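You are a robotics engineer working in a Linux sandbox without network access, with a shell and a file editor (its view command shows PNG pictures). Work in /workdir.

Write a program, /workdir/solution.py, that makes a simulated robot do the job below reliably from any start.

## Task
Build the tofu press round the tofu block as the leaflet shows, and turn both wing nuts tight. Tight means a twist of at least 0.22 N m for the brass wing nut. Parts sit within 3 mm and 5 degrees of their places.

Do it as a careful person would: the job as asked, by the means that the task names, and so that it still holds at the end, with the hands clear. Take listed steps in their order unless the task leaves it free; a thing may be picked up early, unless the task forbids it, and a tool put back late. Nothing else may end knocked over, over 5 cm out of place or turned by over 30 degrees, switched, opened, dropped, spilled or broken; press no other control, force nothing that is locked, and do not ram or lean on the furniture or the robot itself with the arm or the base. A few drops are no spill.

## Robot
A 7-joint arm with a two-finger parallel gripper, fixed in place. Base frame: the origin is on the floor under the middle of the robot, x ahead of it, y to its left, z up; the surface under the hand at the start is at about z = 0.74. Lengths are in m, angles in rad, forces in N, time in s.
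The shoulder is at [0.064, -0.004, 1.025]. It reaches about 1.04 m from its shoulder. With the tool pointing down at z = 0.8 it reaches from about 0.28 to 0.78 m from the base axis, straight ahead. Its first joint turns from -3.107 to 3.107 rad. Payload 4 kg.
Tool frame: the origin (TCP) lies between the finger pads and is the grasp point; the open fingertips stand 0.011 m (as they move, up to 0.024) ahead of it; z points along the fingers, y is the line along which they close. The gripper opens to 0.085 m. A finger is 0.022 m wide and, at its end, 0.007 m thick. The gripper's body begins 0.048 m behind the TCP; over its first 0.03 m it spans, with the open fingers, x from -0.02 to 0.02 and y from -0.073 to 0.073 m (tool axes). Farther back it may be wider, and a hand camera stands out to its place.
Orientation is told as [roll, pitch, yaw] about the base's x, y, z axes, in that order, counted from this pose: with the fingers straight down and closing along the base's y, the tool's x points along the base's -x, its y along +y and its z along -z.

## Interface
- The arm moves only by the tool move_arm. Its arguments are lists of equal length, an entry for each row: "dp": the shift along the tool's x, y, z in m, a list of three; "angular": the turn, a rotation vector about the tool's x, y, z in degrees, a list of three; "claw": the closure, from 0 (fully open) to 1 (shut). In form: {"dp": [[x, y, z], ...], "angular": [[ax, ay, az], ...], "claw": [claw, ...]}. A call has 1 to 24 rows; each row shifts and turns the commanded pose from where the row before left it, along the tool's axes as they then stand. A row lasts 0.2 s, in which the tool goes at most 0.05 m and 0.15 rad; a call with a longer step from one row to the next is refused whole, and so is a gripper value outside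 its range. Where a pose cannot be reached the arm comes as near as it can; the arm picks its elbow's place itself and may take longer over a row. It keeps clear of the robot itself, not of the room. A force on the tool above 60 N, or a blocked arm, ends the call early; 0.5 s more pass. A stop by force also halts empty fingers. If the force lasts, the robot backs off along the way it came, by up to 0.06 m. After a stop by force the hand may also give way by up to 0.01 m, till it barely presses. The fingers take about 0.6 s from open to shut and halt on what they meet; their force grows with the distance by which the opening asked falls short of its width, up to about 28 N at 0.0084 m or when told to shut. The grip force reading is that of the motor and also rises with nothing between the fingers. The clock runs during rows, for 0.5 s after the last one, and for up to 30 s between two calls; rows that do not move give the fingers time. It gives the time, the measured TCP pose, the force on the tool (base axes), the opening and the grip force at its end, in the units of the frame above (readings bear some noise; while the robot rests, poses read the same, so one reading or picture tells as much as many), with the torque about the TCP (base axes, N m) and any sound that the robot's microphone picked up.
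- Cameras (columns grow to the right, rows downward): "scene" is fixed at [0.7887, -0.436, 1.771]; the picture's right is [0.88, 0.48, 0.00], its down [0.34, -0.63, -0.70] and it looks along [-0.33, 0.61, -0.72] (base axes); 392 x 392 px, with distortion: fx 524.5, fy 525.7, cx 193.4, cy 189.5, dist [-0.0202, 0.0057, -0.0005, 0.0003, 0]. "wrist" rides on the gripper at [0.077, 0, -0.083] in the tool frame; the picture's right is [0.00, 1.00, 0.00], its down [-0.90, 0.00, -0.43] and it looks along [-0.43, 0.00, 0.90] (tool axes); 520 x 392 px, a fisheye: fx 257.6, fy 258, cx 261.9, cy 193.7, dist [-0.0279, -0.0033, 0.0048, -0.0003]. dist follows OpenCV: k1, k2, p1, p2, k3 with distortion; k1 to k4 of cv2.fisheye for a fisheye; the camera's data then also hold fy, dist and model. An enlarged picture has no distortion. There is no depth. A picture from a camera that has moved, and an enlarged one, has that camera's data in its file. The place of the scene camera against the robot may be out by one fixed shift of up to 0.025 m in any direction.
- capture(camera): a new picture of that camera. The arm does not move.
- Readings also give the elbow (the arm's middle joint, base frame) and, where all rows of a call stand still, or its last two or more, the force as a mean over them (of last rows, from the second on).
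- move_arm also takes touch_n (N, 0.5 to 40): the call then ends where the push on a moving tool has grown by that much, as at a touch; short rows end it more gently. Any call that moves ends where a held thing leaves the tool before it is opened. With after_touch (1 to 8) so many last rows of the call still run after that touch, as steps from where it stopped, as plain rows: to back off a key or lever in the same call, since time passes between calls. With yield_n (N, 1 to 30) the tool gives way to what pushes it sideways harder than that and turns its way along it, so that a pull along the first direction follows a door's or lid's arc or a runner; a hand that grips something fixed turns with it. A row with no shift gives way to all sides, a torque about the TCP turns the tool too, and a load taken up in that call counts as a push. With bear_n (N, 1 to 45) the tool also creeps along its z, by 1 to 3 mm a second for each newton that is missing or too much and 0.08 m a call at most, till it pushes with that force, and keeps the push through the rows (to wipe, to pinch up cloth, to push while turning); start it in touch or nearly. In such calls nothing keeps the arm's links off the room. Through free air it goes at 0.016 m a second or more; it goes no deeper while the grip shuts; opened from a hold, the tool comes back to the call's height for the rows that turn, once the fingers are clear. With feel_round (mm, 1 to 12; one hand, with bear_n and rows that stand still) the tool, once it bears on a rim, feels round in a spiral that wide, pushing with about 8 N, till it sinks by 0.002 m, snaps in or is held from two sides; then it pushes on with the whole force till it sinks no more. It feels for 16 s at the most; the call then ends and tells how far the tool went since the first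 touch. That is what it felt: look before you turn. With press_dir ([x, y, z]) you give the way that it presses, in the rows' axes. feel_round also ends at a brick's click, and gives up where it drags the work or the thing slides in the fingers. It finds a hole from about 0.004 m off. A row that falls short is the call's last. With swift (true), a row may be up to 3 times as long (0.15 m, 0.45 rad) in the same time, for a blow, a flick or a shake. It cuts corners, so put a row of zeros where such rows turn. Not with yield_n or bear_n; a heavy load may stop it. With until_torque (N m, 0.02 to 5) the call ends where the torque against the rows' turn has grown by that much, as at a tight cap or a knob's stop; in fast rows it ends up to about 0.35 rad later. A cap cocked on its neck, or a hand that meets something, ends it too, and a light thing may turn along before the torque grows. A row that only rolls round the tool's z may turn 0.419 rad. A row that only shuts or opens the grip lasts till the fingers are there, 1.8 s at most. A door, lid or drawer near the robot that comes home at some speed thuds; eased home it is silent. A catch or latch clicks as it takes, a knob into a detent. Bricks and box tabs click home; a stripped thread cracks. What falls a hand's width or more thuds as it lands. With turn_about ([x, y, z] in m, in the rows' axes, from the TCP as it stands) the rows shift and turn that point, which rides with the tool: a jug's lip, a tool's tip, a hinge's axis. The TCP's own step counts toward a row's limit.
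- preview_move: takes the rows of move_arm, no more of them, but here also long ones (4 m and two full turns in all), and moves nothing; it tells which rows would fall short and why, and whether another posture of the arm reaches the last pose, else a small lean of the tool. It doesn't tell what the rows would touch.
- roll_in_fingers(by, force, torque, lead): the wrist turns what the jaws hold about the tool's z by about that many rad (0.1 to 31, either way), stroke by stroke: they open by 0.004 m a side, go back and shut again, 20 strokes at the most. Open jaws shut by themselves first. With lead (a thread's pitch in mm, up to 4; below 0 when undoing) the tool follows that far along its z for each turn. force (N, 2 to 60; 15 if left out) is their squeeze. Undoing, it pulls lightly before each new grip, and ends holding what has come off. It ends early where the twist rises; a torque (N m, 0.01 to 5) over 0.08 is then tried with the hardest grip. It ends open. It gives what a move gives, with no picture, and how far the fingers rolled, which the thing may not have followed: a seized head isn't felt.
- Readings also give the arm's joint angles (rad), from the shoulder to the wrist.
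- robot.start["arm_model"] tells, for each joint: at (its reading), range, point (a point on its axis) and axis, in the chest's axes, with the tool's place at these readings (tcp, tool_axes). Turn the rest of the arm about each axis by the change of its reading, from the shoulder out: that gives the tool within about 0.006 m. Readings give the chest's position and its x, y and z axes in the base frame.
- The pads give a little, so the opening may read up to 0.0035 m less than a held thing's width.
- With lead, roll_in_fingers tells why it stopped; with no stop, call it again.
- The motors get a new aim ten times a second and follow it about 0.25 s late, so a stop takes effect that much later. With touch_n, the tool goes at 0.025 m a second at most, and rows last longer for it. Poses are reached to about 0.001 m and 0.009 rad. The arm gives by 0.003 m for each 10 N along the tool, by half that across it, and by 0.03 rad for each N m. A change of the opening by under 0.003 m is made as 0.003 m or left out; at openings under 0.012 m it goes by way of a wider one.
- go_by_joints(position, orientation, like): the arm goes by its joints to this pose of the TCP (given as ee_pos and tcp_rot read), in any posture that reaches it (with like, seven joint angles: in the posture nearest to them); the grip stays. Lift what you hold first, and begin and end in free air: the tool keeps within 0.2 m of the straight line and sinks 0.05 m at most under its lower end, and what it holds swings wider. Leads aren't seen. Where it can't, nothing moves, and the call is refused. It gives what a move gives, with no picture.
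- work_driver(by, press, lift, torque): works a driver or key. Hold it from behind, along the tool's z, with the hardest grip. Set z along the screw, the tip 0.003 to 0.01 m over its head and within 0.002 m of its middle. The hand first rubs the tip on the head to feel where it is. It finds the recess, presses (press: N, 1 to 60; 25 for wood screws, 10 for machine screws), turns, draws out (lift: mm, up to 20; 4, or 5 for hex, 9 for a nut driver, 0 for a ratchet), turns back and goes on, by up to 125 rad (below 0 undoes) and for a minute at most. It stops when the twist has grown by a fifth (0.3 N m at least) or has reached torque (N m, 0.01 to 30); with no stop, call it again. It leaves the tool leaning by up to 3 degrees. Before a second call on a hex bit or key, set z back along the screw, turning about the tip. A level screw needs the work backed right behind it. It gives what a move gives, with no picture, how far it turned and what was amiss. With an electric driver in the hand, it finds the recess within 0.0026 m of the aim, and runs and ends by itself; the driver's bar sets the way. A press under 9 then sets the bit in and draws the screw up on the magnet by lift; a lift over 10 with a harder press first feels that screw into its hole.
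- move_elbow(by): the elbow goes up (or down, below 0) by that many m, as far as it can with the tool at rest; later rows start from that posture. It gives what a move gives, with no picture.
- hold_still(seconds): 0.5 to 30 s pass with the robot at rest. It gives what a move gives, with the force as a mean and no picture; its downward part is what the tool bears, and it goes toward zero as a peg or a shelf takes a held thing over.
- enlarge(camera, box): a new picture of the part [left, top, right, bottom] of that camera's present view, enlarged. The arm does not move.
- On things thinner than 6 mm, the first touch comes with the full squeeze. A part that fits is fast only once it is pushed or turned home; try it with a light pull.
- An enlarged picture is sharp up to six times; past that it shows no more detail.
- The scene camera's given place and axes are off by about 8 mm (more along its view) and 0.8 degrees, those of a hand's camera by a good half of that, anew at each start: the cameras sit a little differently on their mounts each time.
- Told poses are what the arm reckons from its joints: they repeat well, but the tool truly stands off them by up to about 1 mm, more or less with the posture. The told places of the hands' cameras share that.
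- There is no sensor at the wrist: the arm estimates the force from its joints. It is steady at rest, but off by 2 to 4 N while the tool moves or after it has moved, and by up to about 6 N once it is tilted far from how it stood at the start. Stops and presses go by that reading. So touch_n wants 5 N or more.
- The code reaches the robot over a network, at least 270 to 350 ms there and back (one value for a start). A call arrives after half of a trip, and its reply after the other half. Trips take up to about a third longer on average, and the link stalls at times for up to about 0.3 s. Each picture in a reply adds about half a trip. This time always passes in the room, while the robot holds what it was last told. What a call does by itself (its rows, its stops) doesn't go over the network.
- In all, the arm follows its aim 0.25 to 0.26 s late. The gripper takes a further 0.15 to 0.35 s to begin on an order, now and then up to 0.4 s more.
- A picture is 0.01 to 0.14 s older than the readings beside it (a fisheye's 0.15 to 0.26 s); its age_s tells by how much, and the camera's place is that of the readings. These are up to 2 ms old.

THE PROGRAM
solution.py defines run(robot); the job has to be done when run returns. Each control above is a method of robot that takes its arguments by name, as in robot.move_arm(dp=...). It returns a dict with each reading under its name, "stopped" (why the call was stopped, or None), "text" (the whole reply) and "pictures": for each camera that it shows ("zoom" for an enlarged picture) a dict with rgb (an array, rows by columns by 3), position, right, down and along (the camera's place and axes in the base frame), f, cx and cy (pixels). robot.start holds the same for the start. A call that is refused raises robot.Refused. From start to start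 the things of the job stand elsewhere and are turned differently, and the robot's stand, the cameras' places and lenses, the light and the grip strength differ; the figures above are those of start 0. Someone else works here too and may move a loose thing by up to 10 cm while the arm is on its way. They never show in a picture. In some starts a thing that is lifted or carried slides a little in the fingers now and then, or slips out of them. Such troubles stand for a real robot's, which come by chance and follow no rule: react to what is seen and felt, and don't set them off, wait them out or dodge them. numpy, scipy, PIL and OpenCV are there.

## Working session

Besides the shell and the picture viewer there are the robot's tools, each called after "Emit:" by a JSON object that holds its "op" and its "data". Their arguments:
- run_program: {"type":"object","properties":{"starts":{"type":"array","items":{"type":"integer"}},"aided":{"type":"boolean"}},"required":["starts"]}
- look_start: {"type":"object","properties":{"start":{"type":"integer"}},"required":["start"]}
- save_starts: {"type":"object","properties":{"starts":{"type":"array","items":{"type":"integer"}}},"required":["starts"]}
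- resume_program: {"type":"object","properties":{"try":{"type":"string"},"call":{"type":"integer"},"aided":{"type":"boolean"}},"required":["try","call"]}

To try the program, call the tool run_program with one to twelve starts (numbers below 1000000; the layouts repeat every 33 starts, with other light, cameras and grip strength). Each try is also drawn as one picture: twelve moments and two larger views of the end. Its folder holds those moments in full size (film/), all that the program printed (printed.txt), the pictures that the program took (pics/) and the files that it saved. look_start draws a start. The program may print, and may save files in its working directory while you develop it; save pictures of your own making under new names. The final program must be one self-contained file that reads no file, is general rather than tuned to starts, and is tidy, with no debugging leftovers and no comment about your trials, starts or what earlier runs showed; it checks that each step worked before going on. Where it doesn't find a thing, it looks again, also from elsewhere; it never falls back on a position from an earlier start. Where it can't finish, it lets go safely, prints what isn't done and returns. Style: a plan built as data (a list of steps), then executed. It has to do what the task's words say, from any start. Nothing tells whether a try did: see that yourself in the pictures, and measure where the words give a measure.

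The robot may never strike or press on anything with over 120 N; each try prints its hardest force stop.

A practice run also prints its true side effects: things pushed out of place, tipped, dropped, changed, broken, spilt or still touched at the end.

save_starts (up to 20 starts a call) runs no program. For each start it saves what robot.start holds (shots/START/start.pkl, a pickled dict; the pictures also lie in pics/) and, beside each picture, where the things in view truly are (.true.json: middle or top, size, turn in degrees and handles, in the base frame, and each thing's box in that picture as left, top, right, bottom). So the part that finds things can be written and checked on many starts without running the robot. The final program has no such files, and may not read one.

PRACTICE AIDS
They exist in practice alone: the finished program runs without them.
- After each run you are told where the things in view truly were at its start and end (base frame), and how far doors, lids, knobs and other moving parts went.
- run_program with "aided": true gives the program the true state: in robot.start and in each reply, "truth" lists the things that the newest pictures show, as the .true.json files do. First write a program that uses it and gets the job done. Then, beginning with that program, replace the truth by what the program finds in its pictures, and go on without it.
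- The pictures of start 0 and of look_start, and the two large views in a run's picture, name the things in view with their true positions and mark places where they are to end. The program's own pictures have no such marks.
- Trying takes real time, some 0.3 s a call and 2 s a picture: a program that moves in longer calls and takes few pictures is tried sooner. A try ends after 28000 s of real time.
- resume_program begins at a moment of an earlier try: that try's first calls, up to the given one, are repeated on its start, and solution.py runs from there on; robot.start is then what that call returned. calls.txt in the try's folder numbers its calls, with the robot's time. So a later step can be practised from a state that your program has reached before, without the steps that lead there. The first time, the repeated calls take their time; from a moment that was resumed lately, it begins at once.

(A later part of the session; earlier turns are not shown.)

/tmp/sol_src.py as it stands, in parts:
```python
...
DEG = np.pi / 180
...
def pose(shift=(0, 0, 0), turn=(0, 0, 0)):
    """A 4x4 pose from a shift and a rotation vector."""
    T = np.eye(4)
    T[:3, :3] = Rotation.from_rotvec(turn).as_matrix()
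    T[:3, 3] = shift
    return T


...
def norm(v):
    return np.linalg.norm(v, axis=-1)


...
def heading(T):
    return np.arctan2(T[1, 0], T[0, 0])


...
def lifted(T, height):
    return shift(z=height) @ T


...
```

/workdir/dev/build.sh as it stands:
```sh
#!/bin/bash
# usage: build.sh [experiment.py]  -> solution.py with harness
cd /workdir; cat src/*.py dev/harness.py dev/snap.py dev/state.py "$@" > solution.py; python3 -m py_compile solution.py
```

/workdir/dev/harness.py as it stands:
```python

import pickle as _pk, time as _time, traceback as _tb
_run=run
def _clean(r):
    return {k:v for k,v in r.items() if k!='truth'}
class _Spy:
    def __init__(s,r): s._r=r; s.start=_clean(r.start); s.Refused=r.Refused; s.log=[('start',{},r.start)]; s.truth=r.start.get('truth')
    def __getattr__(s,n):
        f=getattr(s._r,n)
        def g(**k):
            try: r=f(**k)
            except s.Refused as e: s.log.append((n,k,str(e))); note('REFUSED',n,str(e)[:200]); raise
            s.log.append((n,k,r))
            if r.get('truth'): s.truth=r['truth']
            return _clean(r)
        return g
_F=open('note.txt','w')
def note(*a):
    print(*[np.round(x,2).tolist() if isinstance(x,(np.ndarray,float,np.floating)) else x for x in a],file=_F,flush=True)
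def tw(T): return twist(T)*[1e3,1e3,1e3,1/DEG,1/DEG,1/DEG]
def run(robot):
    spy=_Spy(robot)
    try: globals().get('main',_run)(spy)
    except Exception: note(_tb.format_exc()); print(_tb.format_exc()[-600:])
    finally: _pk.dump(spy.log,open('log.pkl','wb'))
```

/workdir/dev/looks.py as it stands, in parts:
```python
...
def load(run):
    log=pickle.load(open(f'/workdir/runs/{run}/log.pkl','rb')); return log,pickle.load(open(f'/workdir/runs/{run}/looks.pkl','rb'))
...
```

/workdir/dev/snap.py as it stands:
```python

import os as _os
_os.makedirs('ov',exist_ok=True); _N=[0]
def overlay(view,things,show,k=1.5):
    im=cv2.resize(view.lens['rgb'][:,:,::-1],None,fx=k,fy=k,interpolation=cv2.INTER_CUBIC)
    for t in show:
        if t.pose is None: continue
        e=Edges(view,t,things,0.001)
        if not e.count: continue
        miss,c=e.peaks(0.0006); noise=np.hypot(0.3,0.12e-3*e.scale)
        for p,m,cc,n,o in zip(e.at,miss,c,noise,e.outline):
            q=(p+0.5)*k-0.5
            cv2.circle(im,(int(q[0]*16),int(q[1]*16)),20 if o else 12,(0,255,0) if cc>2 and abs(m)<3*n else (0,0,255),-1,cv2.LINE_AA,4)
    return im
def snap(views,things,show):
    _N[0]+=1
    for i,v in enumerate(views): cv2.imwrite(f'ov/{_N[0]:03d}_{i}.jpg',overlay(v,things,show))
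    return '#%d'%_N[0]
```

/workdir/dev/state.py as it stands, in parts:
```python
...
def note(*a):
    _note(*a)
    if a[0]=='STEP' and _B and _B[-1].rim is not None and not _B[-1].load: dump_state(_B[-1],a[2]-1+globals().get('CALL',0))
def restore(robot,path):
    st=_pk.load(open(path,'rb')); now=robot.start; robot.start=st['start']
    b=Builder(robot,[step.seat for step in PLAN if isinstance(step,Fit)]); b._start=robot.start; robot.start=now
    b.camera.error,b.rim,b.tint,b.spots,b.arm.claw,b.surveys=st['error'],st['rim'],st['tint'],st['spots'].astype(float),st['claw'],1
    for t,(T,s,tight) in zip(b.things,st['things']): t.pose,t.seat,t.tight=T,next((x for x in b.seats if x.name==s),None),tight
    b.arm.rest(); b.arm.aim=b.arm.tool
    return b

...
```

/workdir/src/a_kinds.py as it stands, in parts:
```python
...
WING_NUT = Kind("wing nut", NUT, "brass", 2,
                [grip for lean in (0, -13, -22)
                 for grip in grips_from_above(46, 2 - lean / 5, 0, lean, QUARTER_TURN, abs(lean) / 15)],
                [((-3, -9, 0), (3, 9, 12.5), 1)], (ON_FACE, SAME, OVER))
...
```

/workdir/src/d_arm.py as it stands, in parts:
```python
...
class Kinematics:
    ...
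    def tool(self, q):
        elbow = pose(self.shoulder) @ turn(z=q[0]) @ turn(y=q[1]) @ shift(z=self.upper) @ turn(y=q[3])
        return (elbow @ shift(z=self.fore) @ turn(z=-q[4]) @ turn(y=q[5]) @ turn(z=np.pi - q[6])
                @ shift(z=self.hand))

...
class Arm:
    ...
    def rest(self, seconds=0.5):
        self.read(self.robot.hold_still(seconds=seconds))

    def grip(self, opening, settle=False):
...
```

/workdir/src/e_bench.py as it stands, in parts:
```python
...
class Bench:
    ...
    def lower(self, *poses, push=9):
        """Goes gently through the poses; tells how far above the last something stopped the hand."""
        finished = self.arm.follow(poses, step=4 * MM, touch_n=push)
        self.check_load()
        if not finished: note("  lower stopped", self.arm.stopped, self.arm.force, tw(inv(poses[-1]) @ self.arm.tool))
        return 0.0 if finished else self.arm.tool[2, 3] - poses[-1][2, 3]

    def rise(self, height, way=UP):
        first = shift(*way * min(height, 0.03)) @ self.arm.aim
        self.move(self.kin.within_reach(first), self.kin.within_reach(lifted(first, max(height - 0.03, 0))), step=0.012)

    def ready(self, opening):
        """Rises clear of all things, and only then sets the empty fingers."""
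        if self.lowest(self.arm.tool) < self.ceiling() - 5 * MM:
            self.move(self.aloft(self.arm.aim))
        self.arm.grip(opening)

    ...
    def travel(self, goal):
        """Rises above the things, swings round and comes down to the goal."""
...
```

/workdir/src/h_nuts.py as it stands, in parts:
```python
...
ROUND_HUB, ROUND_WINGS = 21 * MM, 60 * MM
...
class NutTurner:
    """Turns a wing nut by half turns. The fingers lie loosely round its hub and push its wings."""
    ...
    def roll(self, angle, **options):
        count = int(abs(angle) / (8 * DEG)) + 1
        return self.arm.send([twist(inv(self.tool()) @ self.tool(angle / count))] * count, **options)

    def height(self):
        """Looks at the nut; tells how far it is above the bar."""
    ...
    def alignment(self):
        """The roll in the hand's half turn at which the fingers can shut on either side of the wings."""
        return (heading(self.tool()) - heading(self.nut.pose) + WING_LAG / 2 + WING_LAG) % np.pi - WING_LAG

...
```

```bash
cd /workdir; grep -E "SOUND|align|backed|again" runs/049_start4/note.txt | cut -c1-400 | head; python3 - <<'E'
import pickle,numpy as np,re
log=pickle.load(open('runs/049_start4/log.pkl','rb'))
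line=''
for i,(n,k,r) in enumerate(log):
    if not isinstance(r,dict) or 'tcp_rot' not in r or i<12: continue
    tr=r.get('truth') or []
    c=[t for t in tr if 'nut' in t['name'] and t['centre'][1]>0.2]; bed=[t for t in tr if 'bed' in t['name']]
    if n=='move_arm':
        print(line); line='%d h%.1f n%s z%s b%s F%.0f,%.0f,%.0f:'%(i,np.degrees(r['tcp_rot'][2]),c and c[0]['yaw'],c and c[0]['centre'][2],bed and bed[0]['yaw'],*r['wrist_force'])
    line+=' %.2f'%r['wrist_torque'][2]
print(line)
E
```

```text
align 48.73 (-95.0, 0.87)
backed 73.73 (-59.0, 0.87)
again -28.46 (163.0, 0.87)
 0.03
13 h-42.3 n-59.0 z0.87 b-102.0 F1,-1,-1: 0.01 -0.02 -0.01 -0.01
17 h-45.5 n-59.0 z0.87 b-102.0 F1,-1,0: -0.06 -0.05 -0.06 -0.03
21 h-48.3 n-59.0 z0.87 b-102.0 F1,-1,0: -0.14 -0.15 -0.13 -0.15
25 h-51.5 n-59.0 z0.87 b-102.0 F1,-1,0: -0.02 -0.02 -0.02 -0.03
29 h-54.2 n-59.0 z0.87 b-102.0 F1,-1,1: -0.06 -0.05 -0.05 -0.06
33 h-57.5 n-59.0 z0.87 b-102.0 F1,-0,2: -0.09 -0.10 -0.08 -0.09
37 h-60.3 n-59.0 z0.87 b-102.0 F1,-1,-0: -0.10 -0.12 -0.13 -0.12
41 h-63.2 n-59.0 z0.87 b-102.0 F1,-2,1: -0.10 -0.12 -0.11 -0.12
45 h-66.4 n-59.0 z0.87 b-102.0 F2,-1,-1: -0.06 -0.05 -0.05 -0.05
49 h-69.5 n-59.0 z0.87 b-102.0 F3,-0,-0: -0.01 -0.04 -0.04 -0.04
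53 h-72.3 n-59.0 z0.87 b-102.0 F1,-0,1: -0.05 -0.04 -0.03 -0.03
57 h-75.2 n-59.0 z0.87 b-102.0 F1,-1,-0: -0.16 -0.14 -0.16 -0.15
61 h-78.4 n-59.0 z0.87 b-102.0 F1,0,-0: -0.10 -0.09 -0.09 -0.11
65 h-81.3 n-59.0 z0.87 b-102.0 F1,-0,-0: -0.17 -0.18 -0.18 -0.19
69 h-84.4 n-59.0 z0.87 b-102.0 F1,-1,1: -0.15 -0.17 -0.16 -0.16
73 h-87.4 n-59.0 z0.87 b-102.0 F1,-1,-0: -0.13 -0.14 -0.15 -0.12
77 h-90.2 n-59.0 z0.87 b-102.0 F0,-1,-0: -0.14 -0.12 -0.13 -0.14
81 h-93.4 n-61.0 z0.87 b-102.0 F-1,-3,0: -0.20 -0.20 -0.19 -0.20
85 h-96.2 n-63.0 z0.87 b-102.0 F-3,-2,1: -0.11 -0.12 -0.11 -0.11
89 h-99.2 n-65.0 z0.87 b-102.0 F-1,-1,0: -0.12 -0.12 -0.12 -0.12
93 h-102.4 n-68.0 z0.87 b-102.0 F-1,-0,-0: -0.16 -0.12 -0.13 -0.13
97 h-105.1 n-78.0 z0.87 b-102.0 F2,-1,0: -0.02 -0.01 -0.01 0.00
101 h-108.2 n-78.0 z0.87 b-102.0 F-2,-1,2: 0.11 0.10 0.12 0.12
105 h-111.1 n-78.0 z0.87 b-102.0 F-2,-2,2: 0.06 0.06 0.06 0.04
109 h-113.6 n-84.0 z0.87 b-102.0 F-0,-1,-0: -0.12 0.08 0.09 0.07
113 h-117.1 n-84.0 z0.87 b-102.0 F-2,-1,0: 0.10 0.07 0.08 0.08
117 h-119.4 n-87.0 z0.87 b-102.0 F-1,-2,0: 0.48 -0.02 -0.02 -0.03
121 h-122.2 n-88.0 z0.87 b-102.0 F-2,-0,1: 0.47 0.44 0.45 0.01
125 h-125.5 n-89.0 z0.87 b-102.0 F-1,-1,0: 0.50 0.47 0.46 0.43
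129 h-128.1 n-93.0 z0.87 b-102.0 F-3,1,1: 0.47 0.50 0.41 0.28
133 h-131.2 n-94.0 z0.87 b-102.0 F3,-1,0: 0.40 0.45 0.47 0.43
137 h-133.6 n-97.0 z0.87 b-102.0 F3,-0,1: 0.82 0.58 0.43 0.42
141 h-136.4 n-100.0 z0.87 b-102.0 F2,-0,0: 0.76 0.56 0.39 0.43
145 h-139.3 n-102.0 z0.87 b-102.0 F1,-2,1: 0.90 0.60 0.57 0.51
149 h-142.2 n-104.0 z0.87 b-102.0 F1,-0,1: 1.02 0.64 0.66 0.54
153 h-144.9 n-106.0 z0.87 b-102.0 F1,0,0: 1.02 0.73 0.63 0.67
157 h-148.1 n-109.0 z0.87 b-102.0 F2,-2,-1: 1.19 0.87 0.74 0.72
161 h-150.9 n-111.0 z0.87 b-102.0 F3,-2,-0: 1.15 0.74 0.63 0.59
165 h-153.8 n-114.0 z0.87 b-102.0 F3,1,0: 1.21 0.80 0.68 0.67
169 h-156.7 n-117.0 z0.87 b-102.0 F1,-1,2: 1.08 0.65 0.67 0.63
173 h-159.7 n-119.0 z0.87 b-102.0 F2,-2,1: 1.17 0.77 0.62 0.57
177 h-162.7 n-122.0 z0.87 b-102.0 F3,-1,2: 1.09 0.76 0.57 0.58
181 h-165.6 n-125.0 z0.87 b-102.0 F4,1,2: 0.99 0.71 0.51 0.53
185 h-168.6 n-127.0 z0.87 b-102.0 F2,-0,2: 1.10 0.76 0.64 0.61
189 h-171.5 n-130.0 z0.87 b-102.0 F1,-2,-0: 1.18 0.76 0.68 0.65
193 h-174.4 n-133.0 z0.87 b-102.0 F3,-1,1: 1.32 0.83 0.72 0.69
197 h-177.4 n-135.0 z0.87 b-102.0 F3,-2,1: 1.37 0.87 0.73 0.75
201 h179.7 n-138.0 z0.87 b-102.0 F2,-2,1: 1.33 0.95 0.77 0.74
205 h176.6 n-140.0 z0.87 b-102.0 F2,-0,1: 1.41 0.98 0.82 0.77
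209 h173.8 n-143.0 z0.87 b-102.0 F1,-1,0: 1.40 0.96 0.82 0.82
213 h170.7 n-145.0 z0.87 b-102.0 F1,-2,0: 1.52 1.02 0.89 0.85
217 h168.0 n-148.0 z0.87 b-102.0 F1,0,1: 1.55 1.07 0.89 0.90
221 h164.7 n-150.0 z0.87 b-102.0 F1,-2,1: 1.62 1.09 0.93 0.85
225 h162.1 n-153.0 z0.87 b-102.0 F2,-3,0: 1.76 1.20 0.97 0.98
229 h158.9 n-155.0 z0.87 b-102.0 F0,-3,1: 1.68 1.16 1.01 0.92
233 h156.1 n-158.0 z0.87 b-102.0 F2,-3,1: 1.78 1.22 1.01 0.99
237 h153.0 n-161.0 z0.87 b-102.0 F2,-2,0: 1.61 1.10 0.90 0.89
241 h150.2 n-163.0 z0.87 b-102.0 F3,-2,-0: 1.62 1.07 0.86 0.80
245 h147.2 n-166.0 z0.87 b-102.0 F1,-2,2: 1.66 1.07 0.86 0.86
249 h144.4 n-169.0 z0.87 b-102.0 F1,-2,0: 1.58 1.08 0.85 0.83
253 h141.4 n-171.0 z0.87 b-102.0 F2,-3,-0: 1.69 1.11 0.89 0.84
257 h138.4 n-174.0 z0.87 b-102.0 F3,-2,1: 1.61 1.10 0.86 0.84
261 h135.4 n-177.0 z0.87 b-102.0 F4,-2,-0: 1.70 1.16 0.89 0.88
265 h132.6 n-179.0 z0.87 b-102.0 F2,-3,2: 1.69 1.03 0.87 0.86
269 h129.4 n178.0 z0.87 b-103.0 F0,-3,1: 1.74 1.10 0.91 0.85
273 h126.5 n175.0 z0.87 b-103.0 F0,-3,2: 1.63 1.00 0.87 0.83
277 h123.8 n173.0 z0.87 b-103.0 F1,-3,1: 1.76 1.27 0.97 0.89
281 h120.7 n170.0 z0.87 b-103.0 F3,-2,-0: 1.80 1.28 1.02 0.94
285 h117.7 n167.0 z0.87 b-103.0 F4,-2,1: 1.81 1.27 1.12 1.05
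289 h114.7 n165.0 z0.87 b-103.0 F4,1,0: 1.83 1.45 1.10 1.05
293 h110.9 n163.0 z0.87 b-103.0 F1,-1,2: -0.04
295 h-136.7 n163.0 z0.87 b-103.0 F1,-0,0: -0.13
296 h-33.0 n163.0 z0.87 b-103.0 F1,-2,-1: -0.17
297 h-33.2 n163.0 z0.87 b-103.0 F1,0,-0: -0.14
298 h-33.2 n163.0 z0.87 b-103.0 F1,-0,-1: -0.06
299 h-37.2 n163.0 z0.87 b-103.0 F2,-0,-1: -0.14 -0.13 -0.13
302 h-40.9 n163.0 z0.87 b-103.0 F1,-0,1: -0.18 -0.18 -0.18
305 h-45.1 n163.0 z0.87 b-103.0 F0,-0,0: -0.15 -0.15 -0.15
308 h-49.1 n163.0 z0.87 b-103.0 F0,1,0: -0.24 -0.22 -0.21
311 h-52.3 n163.0 z0.87 b-103.0 F2,1,0: 0.36 0.36 0.50
314 h-54.8 n163.0 z0.87 b-103.0 F2,0,-0: 1.00 0.89 0.82
317 h-58.7 n162.0 z0.87 b-103.0 F2,1,0: 1.41 1.22 1.06
320 h-62.1 n161.0 z0.87 b-103.0 F-0,1,1: 1.52 1.27 1.10
323 h-65.7 n160.0 z0.87 b-103.0 F1,3,1: 1.64 1.42 1.29
326 h-69.8 n158.0 z0.87 b-103.0 F2,3,1: 1.84 1.60 1.22
329 h-73.3 n156.0 z0.87 b-104.0 F2,1,0: 1.97 1.42 1.29
332 h-77.7 n154.0 z0.87 b-104.0 F4,2,2: 1.81 1.39 1.19
335 h-81.5 n151.0 z0.87 b-106.0 F4,2,-0: 1.82 0.45 0.45
338 h-87.6 n150.0 z0.87 b-106.0 F1,9,1: 0.62 0.60 0.60
341 h-91.9 n150.0 z0.87 b-106.0 F1,12,-0: 0.46 0.40 0.44
344 h-95.9 n150.0 z0.87 b-106.0 F0,14,0: 0.45 0.38 0.35
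347 h-100.0 n150.0 z0.87 b-106.0 F2,14,1: 0.49 0.49 0.43
350 h-105.1 n150.0 z0.87 b-106.0 F-1,1,1: 0.00 0.00 0.00
353 h-108.9 n150.0 z0.87 b-106.0 F1,-1,2: 0.14 0.15 0.14
356 h-112.8 n150.0 z0.87 b-106.0 F1,0,1: 0.09 0.08 0.08
359 h-116.9 n150.0 z0.87 b-106.0 F0,1,1: 0.07 0.06 0.07
362 h-120.9 n150.0 z0.87 b-106.0 F1,1,0: -0.06 -0.08 -0.06
365 h-124.8 n150.0 z0.87 b-106.0 F2,1,0: -0.01 -0.02 -0.01
368 h-128.9 n150.0 z0.87 b-106.0 F2,1,-0: 0.04 0.03 0.03
371 h-132.8 n150.0 z0.87 b-106.0 F3,1,1: -0.09 -0.10 -0.10
374 h-136.6 n150.0 z0.87 b-106.0 F2,-1,-1: -0.02 -0.02 -0.02
377 h-141.0 n150.0 z0.87 b-106.0 F2,0,0: -0.12 -0.11 -0.11
380 h-145.1 n150.0 z0.87 b-106.0 F0,-1,-1: -0.05 -0.05 -0.05
383 h-149.0 n150.0 z0.87 b-106.0 F2,0,1: -0.13 -0.10 -0.11
386 h-152.6 n150.0 z0.87 b-106.0 F2,0,-0: -0.09 -0.07 -0.09
389 h-156.8 n150.0 z0.87 b-106.0 F1,0,0: 0.06 0.07 0.06
392 h-160.6 n150.0 z0.87 b-106.0 F-0,1,-0: -0.02 0.00 -0.01
395 h-164.7 n150.0 z0.87 b-106.0 F1,0,-1: -0.08 -0.07 -0.06
398 h-168.7 n150.0 z0.87 b-106.0 F1,-1,0: -0.09 -0.09 -0.09
401 h-172.9 n150.0 z0.87 b-106.0 F0,-1,0: -0.12 -0.12 -0.12
404 h-177.0 n150.0 z0.87 b-106.0 F-0,-2,-0: -0.14 -0.15 -0.15
407 h179.2 n150.0 z0.87 b-106.0 F1,-1,1: -0.14 -0.11 -0.12
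410 h175.3 n150.0 z0.87 b-106.0 F-0,-1,0: -0.08 -0.07 -0.08
413 h171.2 n150.0 z0.87 b-106.0 F-0,-1,0: -0.01 0.00 0.00
416 h167.4 n150.0 z0.87 b-106.0 F-0,-1,1: 0.00 0.01 0.00
419 h163.2 n150.0 z0.87 b-106.0 F1,-1,-0: 0.04 0.05 0.05
422 h159.4 n150.0 z0.87 b-106.0 F1,-0,1: -0.06 -0.05 -0.05
425 h155.3 n150.0 z0.87 b-106.0 F1,-2,1: 0.09 0.09 0.09
428 h151.3 n150.0 z0.87 b-106.0 F1,-1,1: 0.00 0.00 0.00
431 h147.2 n150.0 z0.87 b-106.0 F-1,-0,-0: 0.04 0.05 0.04
434 h143.4 n150.0 z0.87 b-106.0 F1,-1,1: 0.06 0.06 0.05
437 h139.3 n150.0 z0.87 b-106.0 F0,-1,2: -0.11 -0.12 -0.12
440 h135.2 n150.0 z0.87 b-106.0 F2,-0,-0: -0.20 -0.19 -0.19
443 h131.1 n150.0 z0.87 b-106.0 F2,-1,-0: -0.10 -0.11 -0.11
446 h127.0 n150.0 z0.87 b-106.0 F-0,1,0: -0.13 -0.14 -0.13
449 h123.1 n150.0 z0.87 b-106.0 F-1,1,1: -0.07 -0.07 -0.07
452 h119.2 n150.0 z0.87 b-106.0 F1,-1,1: 0.00 0.01 0.02
455 h119.3 n150.0 z0.87 b-106.0 F1,-1,1: 0.01
```

```bash
cd /workdir; python3 - <<'E'
import pickle,numpy as np,re
log=pickle.load(open('runs/049_start4/log.pkl','rb'))
for i in list(range(105,161))+list(range(229,237))+list(range(308,338)):
    n,k,r=log[i]
    tr=r.get('truth') or []
    c=[t for t in tr if 'nut' in t['name'] and t['centre'][1]>0.2]
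    print(i,n[:4],'t%.1f h%.2f q7 %.3f n%s T%.2f op%.1f gf%.1f'%(r['clock'],np.degrees(r['tcp_rot'][2]),r['joint angles'][6],c and c[0]['yaw'],r['wrist_torque'][2],r['opening']*1000,r['gripper_force']))
print(log[121][2]['text'][:900]); print(log[122][2]['text'][:900])
E
grep -h -o -i -E "(heard|sound)[^.;]*" runs/04[6-9]*/calls.txt | sort | uniq -c | head
```

```text
105 move t2494.8 h-111.10 q7 0.723 n-78.0 T0.06 op21.3 gf3.1
106 hold t2496.2 h-110.98 q7 0.723 n-78.0 T0.06 op21.3 gf2.7
107 hold t2497.5 h-110.98 q7 0.723 n-78.0 T0.06 op21.3 gf2.7
108 hold t2498.9 h-110.98 q7 0.721 n-78.0 T0.04 op21.3 gf3.2
109 move t2500.7 h-113.62 q7 0.677 n-84.0 T-0.12 op23.6 gf0.4
110 hold t2502.1 h-114.19 q7 0.670 n-84.0 T0.08 op21.3 gf1.0
111 hold t2503.4 h-114.19 q7 0.670 n-84.0 T0.09 op21.3 gf1.2
112 hold t2504.8 h-114.19 q7 0.670 n-84.0 T0.07 op21.3 gf1.0
113 move t2506.1 h-117.11 q7 0.628 n-84.0 T0.10 op21.3 gf1.6
114 hold t2507.4 h-117.11 q7 0.628 n-84.0 T0.07 op21.3 gf1.6
115 hold t2508.7 h-117.11 q7 0.628 n-84.0 T0.08 op21.3 gf1.9
116 hold t2510.1 h-117.11 q7 0.628 n-84.0 T0.08 op21.3 gf1.5
117 move t2512.1 h-119.40 q7 0.590 n-87.0 T0.48 op20.4 gf18.8
118 hold t2513.5 h-120.09 q7 0.581 n-87.0 T-0.02 op21.6 gf0.9
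119 hold t2514.9 h-120.09 q7 0.581 n-87.0 T-0.02 op21.6 gf1.7
120 hold t2516.3 h-120.09 q7 0.581 n-87.0 T-0.03 op21.6 gf1.2
121 move t2518.2 h-122.21 q7 0.550 n-88.0 T0.47 op21.3 gf19.9
122 hold t2519.5 h-122.10 q7 0.550 n-89.0 T0.44 op21.3 gf20.8
123 hold t2521.0 h-122.50 q7 0.546 n-89.0 T0.45 op21.3 gf20.1
124 hold t2522.3 h-123.13 q7 0.536 n-89.0 T0.01 op21.9 gf2.1
125 move t2523.9 h-125.54 q7 0.501 n-89.0 T0.50 op23.1 gf17.3
126 hold t2525.2 h-125.54 q7 0.499 n-90.0 T0.47 op22.8 gf16.7
127 hold t2526.6 h-125.54 q7 0.499 n-90.0 T0.46 op22.4 gf15.4
128 hold t2528.0 h-125.59 q7 0.499 n-90.0 T0.43 op22.4 gf15.2
129 move t2529.5 h-128.11 q7 0.464 n-93.0 T0.47 op22.4 gf18.0
130 hold t2530.9 h-128.00 q7 0.464 n-93.0 T0.50 op21.9 gf21.8
131 hold t2532.3 h-128.92 q7 0.452 n-94.0 T0.41 op22.4 gf15.8
132 hold t2533.7 h-128.97 q7 0.449 n-94.0 T0.28 op22.4 gf16.7
133 move t2535.7 h-131.21 q7 0.412 n-94.0 T0.40 op23.1 gf15.6
134 hold t2537.1 h-131.38 q7 0.410 n-95.0 T0.45 op23.1 gf15.6
135 hold t2538.4 h-131.38 q7 0.410 n-95.0 T0.47 op22.8 gf17.5
136 hold t2539.8 h-131.38 q7 0.410 n-96.0 T0.43 op22.8 gf16.5
137 move t2540.8 h-133.61 q7 0.375 n-97.0 T0.82 op22.8 gf17.4
138 hold t2542.2 h-134.07 q7 0.368 n-98.0 T0.58 op22.8 gf16.7
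139 hold t2543.5 h-134.19 q7 0.367 n-98.0 T0.43 op22.8 gf16.7
140 hold t2544.8 h-134.19 q7 0.367 n-99.0 T0.42 op22.4 gf16.6
141 move t2545.9 h-136.42 q7 0.335 n-100.0 T0.76 op23.1 gf17.7
142 hold t2547.3 h-136.88 q7 0.326 n-100.0 T0.56 op23.1 gf17.4
143 hold t2548.6 h-136.99 q7 0.325 n-101.0 T0.39 op23.1 gf17.3
144 hold t2550.0 h-137.11 q7 0.323 n-101.0 T0.43 op22.8 gf16.9
145 move t2551.0 h-139.29 q7 0.290 n-102.0 T0.90 op23.6 gf18.8
146 hold t2552.4 h-139.92 q7 0.281 n-102.0 T0.60 op23.6 gf18.7
147 hold t2553.8 h-140.09 q7 0.278 n-103.0 T0.57 op23.6 gf18.1
148 hold t2555.2 h-140.09 q7 0.278 n-103.0 T0.51 op23.1 gf17.8
149 move t2556.2 h-142.15 q7 0.248 n-104.0 T1.02 op24.0 gf19.7
150 hold t2557.6 h-142.84 q7 0.237 n-105.0 T0.64 op24.0 gf20.3
151 hold t2558.9 h-142.90 q7 0.234 n-105.0 T0.66 op24.0 gf19.6
152 hold t2560.2 h-143.01 q7 0.234 n-106.0 T0.54 op23.6 gf18.7
153 move t2561.3 h-144.90 q7 0.204 n-106.0 T1.02 op24.5 gf19.9
154 hold t2562.7 h-145.59 q7 0.195 n-107.0 T0.73 op24.5 gf21.1
155 hold t2564.1 h-145.82 q7 0.194 n-108.0 T0.63 op24.5 gf20.4
156 hold t2565.4 h-145.93 q7 0.192 n-108.0 T0.67 op24.0 gf20.2
157 move t2566.6 h-148.11 q7 0.161 n-109.0 T1.19 op24.8 gf21.8
158 hold t2567.9 h-148.91 q7 0.148 n-110.0 T0.87 op24.8 gf21.6
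159 hold t2569.3 h-149.08 q7 0.145 n-110.0 T0.74 op24.8 gf21.4
160 hold t2570.7 h-149.08 q7 0.143 n-111.0 T0.72 op24.5 gf20.3
229 move t2659.0 h158.88 q7 -0.639 n-155.0 T1.68 op29.9 gf22.9
230 hold t2660.4 h157.79 q7 -0.653 n-156.0 T1.16 op29.9 gf22.4
231 hold t2661.8 h157.51 q7 -0.658 n-157.0 T1.01 op29.9 gf22.7
232 hold t2663.1 h157.51 q7 -0.658 n-157.0 T0.92 op29.6 gf22.8
233 move t2664.1 h156.07 q7 -0.679 n-158.0 T1.78 op29.9 gf23.1
234 hold t2665.5 h154.99 q7 -0.695 n-159.0 T1.22 op30.4 gf23.0
235 hold t2666.9 h154.70 q7 -0.700 n-160.0 T1.01 op29.9 gf23.0
236 hold t2668.2 h154.58 q7 -0.700 n-160.0 T0.99 op29.9 gf22.5
308 move t2765.7 h-49.10 q7 1.625 n163.0 T-0.24 op21.6 gf1.0
309 hold t2767.0 h-48.99 q7 1.627 n163.0 T-0.22 op21.6 gf1.4
310 hold t2768.4 h-48.99 q7 1.627 n163.0 T-0.21 op21.6 gf0.9
311 move t2770.2 h-52.31 q7 1.576 n163.0 T0.36 op22.4 gf20.2
312 hold t2771.6 h-51.80 q7 1.585 n163.0 T0.36 op21.9 gf21.3
313 hold t2772.9 h-52.02 q7 1.576 n163.0 T0.50 op21.9 gf22.9
314 move t2773.9 h-54.83 q7 1.534 n163.0 T1.00 op23.6 gf22.6
315 hold t2775.2 h-55.23 q7 1.531 n162.0 T0.89 op24.0 gf22.7
316 hold t2776.6 h-55.41 q7 1.525 n162.0 T0.82 op24.0 gf22.3
317 move t2777.6 h-58.73 q7 1.478 n162.0 T1.41 op26.0 gf22.8
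318 hold t2779.0 h-59.19 q7 1.470 n162.0 T1.22 op26.4 gf22.7
319 hold t2780.3 h-59.42 q7 1.466 n162.0 T1.06 op26.4 gf22.1
320 move t2781.4 h-62.11 q7 1.426 n161.0 T1.52 op28.1 gf23.5
321 hold t2782.8 h-62.80 q7 1.415 n161.0 T1.27 op28.4 gf23.0
322 hold t2784.1 h-63.14 q7 1.412 n161.0 T1.10 op28.4 gf22.6
323 move t2785.2 h-65.72 q7 1.374 n160.0 T1.64 op29.9 gf23.0
324 hold t2786.6 h-66.52 q7 1.363 n160.0 T1.42 op30.4 gf23.0
325 hold t2788.0 h-66.81 q7 1.360 n159.0 T1.29 op30.4 gf22.5
326 move t2789.0 h-69.79 q7 1.311 n158.0 T1.84 op32.5 gf22.8
327 hold t2790.3 h-70.70 q7 1.299 n158.0 T1.60 op32.5 gf22.8
328 hold t2791.7 h-70.99 q7 1.293 n157.0 T1.22 op32.5 gf22.9
329 move t2792.8 h-73.28 q7 1.274 n156.0 T1.97 op33.7 gf23.2
330 hold t2794.1 h-74.20 q7 1.260 n155.0 T1.42 op33.7 gf22.9
331 hold t2795.5 h-74.71 q7 1.253 n155.0 T1.29 op33.7 gf23.0
332 move t2796.6 h-77.69 q7 1.211 n154.0 T1.81 op35.2 gf23.1
333 hold t2797.9 h-78.61 q7 1.197 n153.0 T1.39 op35.5 gf22.6
334 hold t2799.3 h-78.90 q7 1.194 n152.0 T1.19 op35.5 gf23.0
335 move t2800.5 h-81.53 q7 1.152 n151.0 T1.82 op36.0 gf22.5
336 hold t2801.8 h-83.77 q7 1.115 n150.0 T0.45 op29.2 gf22.3
337 hold t2803.2 h-83.71 q7 1.117 n150.0 T0.45 op29.2 gf22.4
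clock: 2518.2
ee_pos: [0.4838, 0.2329, 0.8895]
tcp_rot: [-0.002, -0.003, -2.133]
wrist_force: [-1.8, -0.1, 1.1]
wrist_torque: [0.01, 0.41, 0.47]
opening: 0.0213
gripper_force: 19.9
joint angles: [0.545, 0.571, 0.07, 1.611, -0.045, 0.967, 0.55]
elbow: [0.2571, 0.1129, 1.3789]
joints allow a turn about the tool's z of: [4.363, -3.491]
chest position: [-0.0, 0.0, 1.0246]
chest axes: [[1.0, 0.0, 0.0001], [0.0, 1.0, 0.0], [-0.0001, 0.0, 1.0]]
clock: 2519.5
ee_pos: [0.4838, 0.233, 0.8897]
tcp_rot: [-0.002, -0.003, -2.131]
wrist_force: [-1.5, 0.1, 1.7]
mean force: [-0.23, -0.64, 1.49]
wrist_torque: [-0.01, 0.46, 0.44]
opening: 0.0213
gripper_force: 20.8
joint angles: [0.545, 0.569, 0.07, 1.611, -0.045, 0.967, 0.55]
elbow: [0.2571, 0.1129, 1.3789]
chest position: [-0.0, 0.0, 1.0246]
chest axes: [[1.0, 0.0, 0.0001], [0.0, 1.0, 0.0], [-0.0001, 0.0, 1.0]]
```

```bash
cd /workdir; cat > /tmp/probe.py <<'EE'

CALL=1076
def main(robot):
    b=restore(robot,'/workdir/runs/047_start4/st/1076.pkl'); arm=b.arm; arm.astray=False
    for k,nut in enumerate([t for t in b.things if t.kind is WING_NUT]):
        def tr():
            c=[t for t in robot.truth if 'nut' in t['name'] and norm(np.array(t['centre'][:2])-nut.pose[:2,3])<0.02]
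            return c[0]['yaw'] if c else np.nan
        def say(tag):
            r=robot.log[-1][2]; note('P',k,tag,'t%.0f n%s h%.1f T%.2f op%.1f gf%.1f'%(r['clock'],tr(),heading(arm.tool)/DEG,arm.torque[2],arm.opening*1000,r['gripper_force']))
        T=NutTurner(b,nut); b.ready(ROUND_WINGS); b.travel(lifted(T.tool(T.alignment()),0.03)); T.height()
        b.lower(T.tool(T.alignment())); say('open')
        if k==0:
            for rep in range(2):
                T.roll((38 if rep==0 else 20)*DEG); say('rolled')
                arm.grip(0.010); say('shut')
                for s in (2,2,4,4,8,8,8,15,15,30,30): arm.rest(s); say('hold')
                arm.grip(ROUND_WINGS); say('open')
        else:
            arm.grip(ROUND_HUB); T.roll(12*DEG); say('near')
            for rep in range(4):
                T.roll(12*DEG); say('rolled')
                for s in (2,4,8,16,30): arm.rest(s); say('hold')
            arm.grip(ROUND_WINGS); say('open')
        b.rise(0.04)
EE
dev/build.sh /tmp/probe.py
```

```text
(no output)
```

Emit:
{"op": "resume_program", "data": {"try": "047_start4", "call": 1076, "aided": true}}

```text
start 4: the program ran to its end; ended at 2930 s after 68 calls; force stops 0; side effects: none; picture: runs/050_start4/film.png
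truly, at the start (base frame, m): steel press bed middle [0.466, 0.148, 0.805], turned -102.0 degrees; slatted drain board middle [0.32, 0.054, 0.747], turned 180.0 degrees; firm tofu block middle [0.299, -0.092, 0.765], turned -99.0 degrees; long side board middle [0.508, 0.377, 0.78], turned -107.0 degrees; long side board middle [0.556, 0.362, 0.78], turned -107.0 degrees; short end board middle [0.412, 0.406, 0.776], turned -107.0 degrees; short end board middle [0.46, 0.391, 0.776], turned -107.0 degrees; press lid middle [0.464, -0.095, 0.755], turned -100.0 degrees; dark cross bar middle [0.595, -0.139, 0.747], turned -98.0 degrees; brass wing nut middle [0.429, 0.598, 0.749], turned 68.0 degrees; brass wing nut middle [0.283, 0.145, 0.749], turned 0.0 degrees; board rack middle [0.484, 0.384, 0.749], turned -107.0 degrees
truly, at the end (base frame, m): steel press bed middle [0.466, 0.148, 0.805], turned -103.0 degrees; firm tofu block middle [0.466, 0.149, 0.792], turned 77.0 degrees; long side board middle [0.431, 0.156, 0.788], turned -102.0 degrees; long side board middle [0.501, 0.14, 0.788], turned -102.0 degrees; short end board middle [0.478, 0.201, 0.792], turned 168.0 degrees; short end board middle [0.455, 0.096, 0.792], turned 168.0 degrees; press lid middle [0.466, 0.148, 0.828], turned 77.0 degrees; dark cross bar middle [0.466, 0.149, 0.851], turned 77.0 degrees; brass wing nut middle [0.447, 0.062, 0.87], turned -134.0 degrees; brass wing nut middle [0.485, 0.234, 0.87], turned -139.0 degrees; blue tofu dish middle [0.299, -0.092, 0.745], turned -96.0 degrees; board rack middle [0.484, 0.384, 0.749], turned -107.0 degrees; leaflet middle [0.764, 0.261, 0.873], turned -79.0 degrees
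```

```bash
cd /workdir; grep -E "^P|Trace|Error" runs/050_start4/note.txt | cut -c1-120
```

```text
P 0 open t2363 n-95.0 h70.3 T0.05 op60.0 gf0.1
P 0 rolled t2365 n-95.0 h31.6 T0.04 op60.0 gf0.1
P 0 shut t2368 n-98.0 h33.5 T0.80 op32.8 gf22.3
P 0 hold t2370 n-99.0 h33.4 T0.74 op31.6 gf23.0
P 0 hold t2373 n-101.0 h33.3 T0.70 op30.4 gf22.2
P 0 hold t2378 n-103.0 h33.2 T0.65 op28.4 gf22.8
P 0 hold t2383 n-106.0 h33.4 T0.72 op26.4 gf23.0
P 0 hold t2392 n-109.0 h33.2 T0.64 op23.6 gf22.5
P 0 hold t2401 n-112.0 h33.1 T0.57 op21.6 gf22.8
P 0 hold t2410 n-115.0 h33.0 T0.47 op20.4 gf20.4
P 0 hold t2425 n-117.0 h32.9 T0.39 op19.2 gf17.7
P 0 hold t2441 n-119.0 h32.7 T0.40 op18.0 gf15.5
P 0 hold t2472 n-121.0 h32.9 T0.32 op17.2 gf22.8
P 0 hold t2503 n-121.0 h32.8 T0.41 op17.2 gf21.9
P 0 open t2504 n-121.0 h32.1 T-0.02 op59.7 gf0.0
P 0 rolled t2506 n-121.0 h11.9 T-0.04 op59.7 gf0.0
P 0 shut t2508 n-122.0 h13.6 T0.79 op29.2 gf23.2
P 0 hold t2511 n-123.0 h13.5 T0.74 op28.4 gf22.9
P 0 hold t2514 n-124.0 h13.5 T0.73 op27.2 gf23.3
P 0 hold t2519 n-126.0 h13.4 T0.69 op26.0 gf23.0
P 0 hold t2524 n-127.0 h13.4 T0.67 op24.8 gf22.6
P 0 hold t2532 n-130.0 h13.4 T0.68 op23.1 gf22.7
P 0 hold t2541 n-132.0 h13.4 T0.66 op21.6 gf23.1
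P 0 hold t2550 n-134.0 h13.4 T0.66 op20.7 gf22.2
P 0 hold t2566 n-137.0 h13.2 T0.59 op19.2 gf21.0
P 0 hold t2582 n-138.0 h13.1 T0.53 op18.9 gf19.6
P 0 hold t2613 n-139.0 h13.0 T0.44 op18.0 gf19.2
P 0 hold t2644 n-139.0 h13.0 T0.46 op18.0 gf18.0
P 0 open t2646 n-139.0 h12.1 T-0.16 op59.7 gf0.2
P 1 open t2659 n-95.0 h70.2 T0.04 op59.7 gf0.1
P 1 near t2662 n-95.0 h58.4 T0.00 op20.4 gf0.0
P 1 rolled t2663 n-95.0 h47.2 T0.40 op24.0 gf18.2
P 1 hold t2666 n-96.0 h47.2 T0.35 op23.1 gf16.8
P 1 hold t2671 n-97.0 h47.4 T0.37 op22.4 gf17.1
P 1 hold t2680 n-99.0 h46.3 T-0.10 op30.8 gf0.0
P 1 hold t2697 n-99.0 h46.6 T-0.05 op21.9 gf1.3
P 1 hold t2728 n-99.0 h46.6 T-0.04 op21.9 gf1.4
P 1 rolled t2729 n-101.0 h35.7 T0.59 op27.5 gf19.1
P 1 hold t2732 n-103.0 h35.4 T0.45 op27.2 gf17.5
P 1 hold t2737 n-104.0 h35.3 T0.46 op26.0 gf15.0
P 1 hold t2746 n-106.0 h35.1 T0.42 op24.5 gf17.4
P 1 hold t2763 n-110.0 h35.4 T0.47 op21.6 gf21.8
P 1 hold t2794 n-111.0 h34.7 T-0.01 op21.9 gf1.6
P 1 rolled t2796 n-113.0 h23.8 T0.78 op28.1 gf18.5
P 1 hold t2799 n-114.0 h23.4 T0.58 op27.5 gf17.1
P 1 hold t2804 n-115.0 h23.2 T0.40 op26.9 gf15.5
P 1 hold t2812 n-117.0 h23.2 T0.40 op25.2 gf17.7
P 1 hold t2829 n-121.0 h23.3 T0.33 op22.8 gf15.6
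P 1 hold t2860 n-123.0 h22.7 T-0.03 op21.9 gf2.4
P 1 rolled t2862 n-124.0 h12.2 T0.79 op28.4 gf22.5
P 1 hold t2865 n-125.0 h11.9 T0.72 op27.5 gf21.7
P 1 hold t2870 n-127.0 h11.7 T0.63 op26.9 gf18.5
P 1 hold t2878 n-129.0 h11.5 T0.45 op25.2 gf16.3
P 1 hold t2895 n-131.0 h11.4 T0.54 op23.6 gf15.4
P 1 hold t2926 n-134.0 h10.9 T0.09 op22.4 gf2.2
P 1 open t2928 n-134.0 h10.4 T-0.10 op59.7 gf0.1
```

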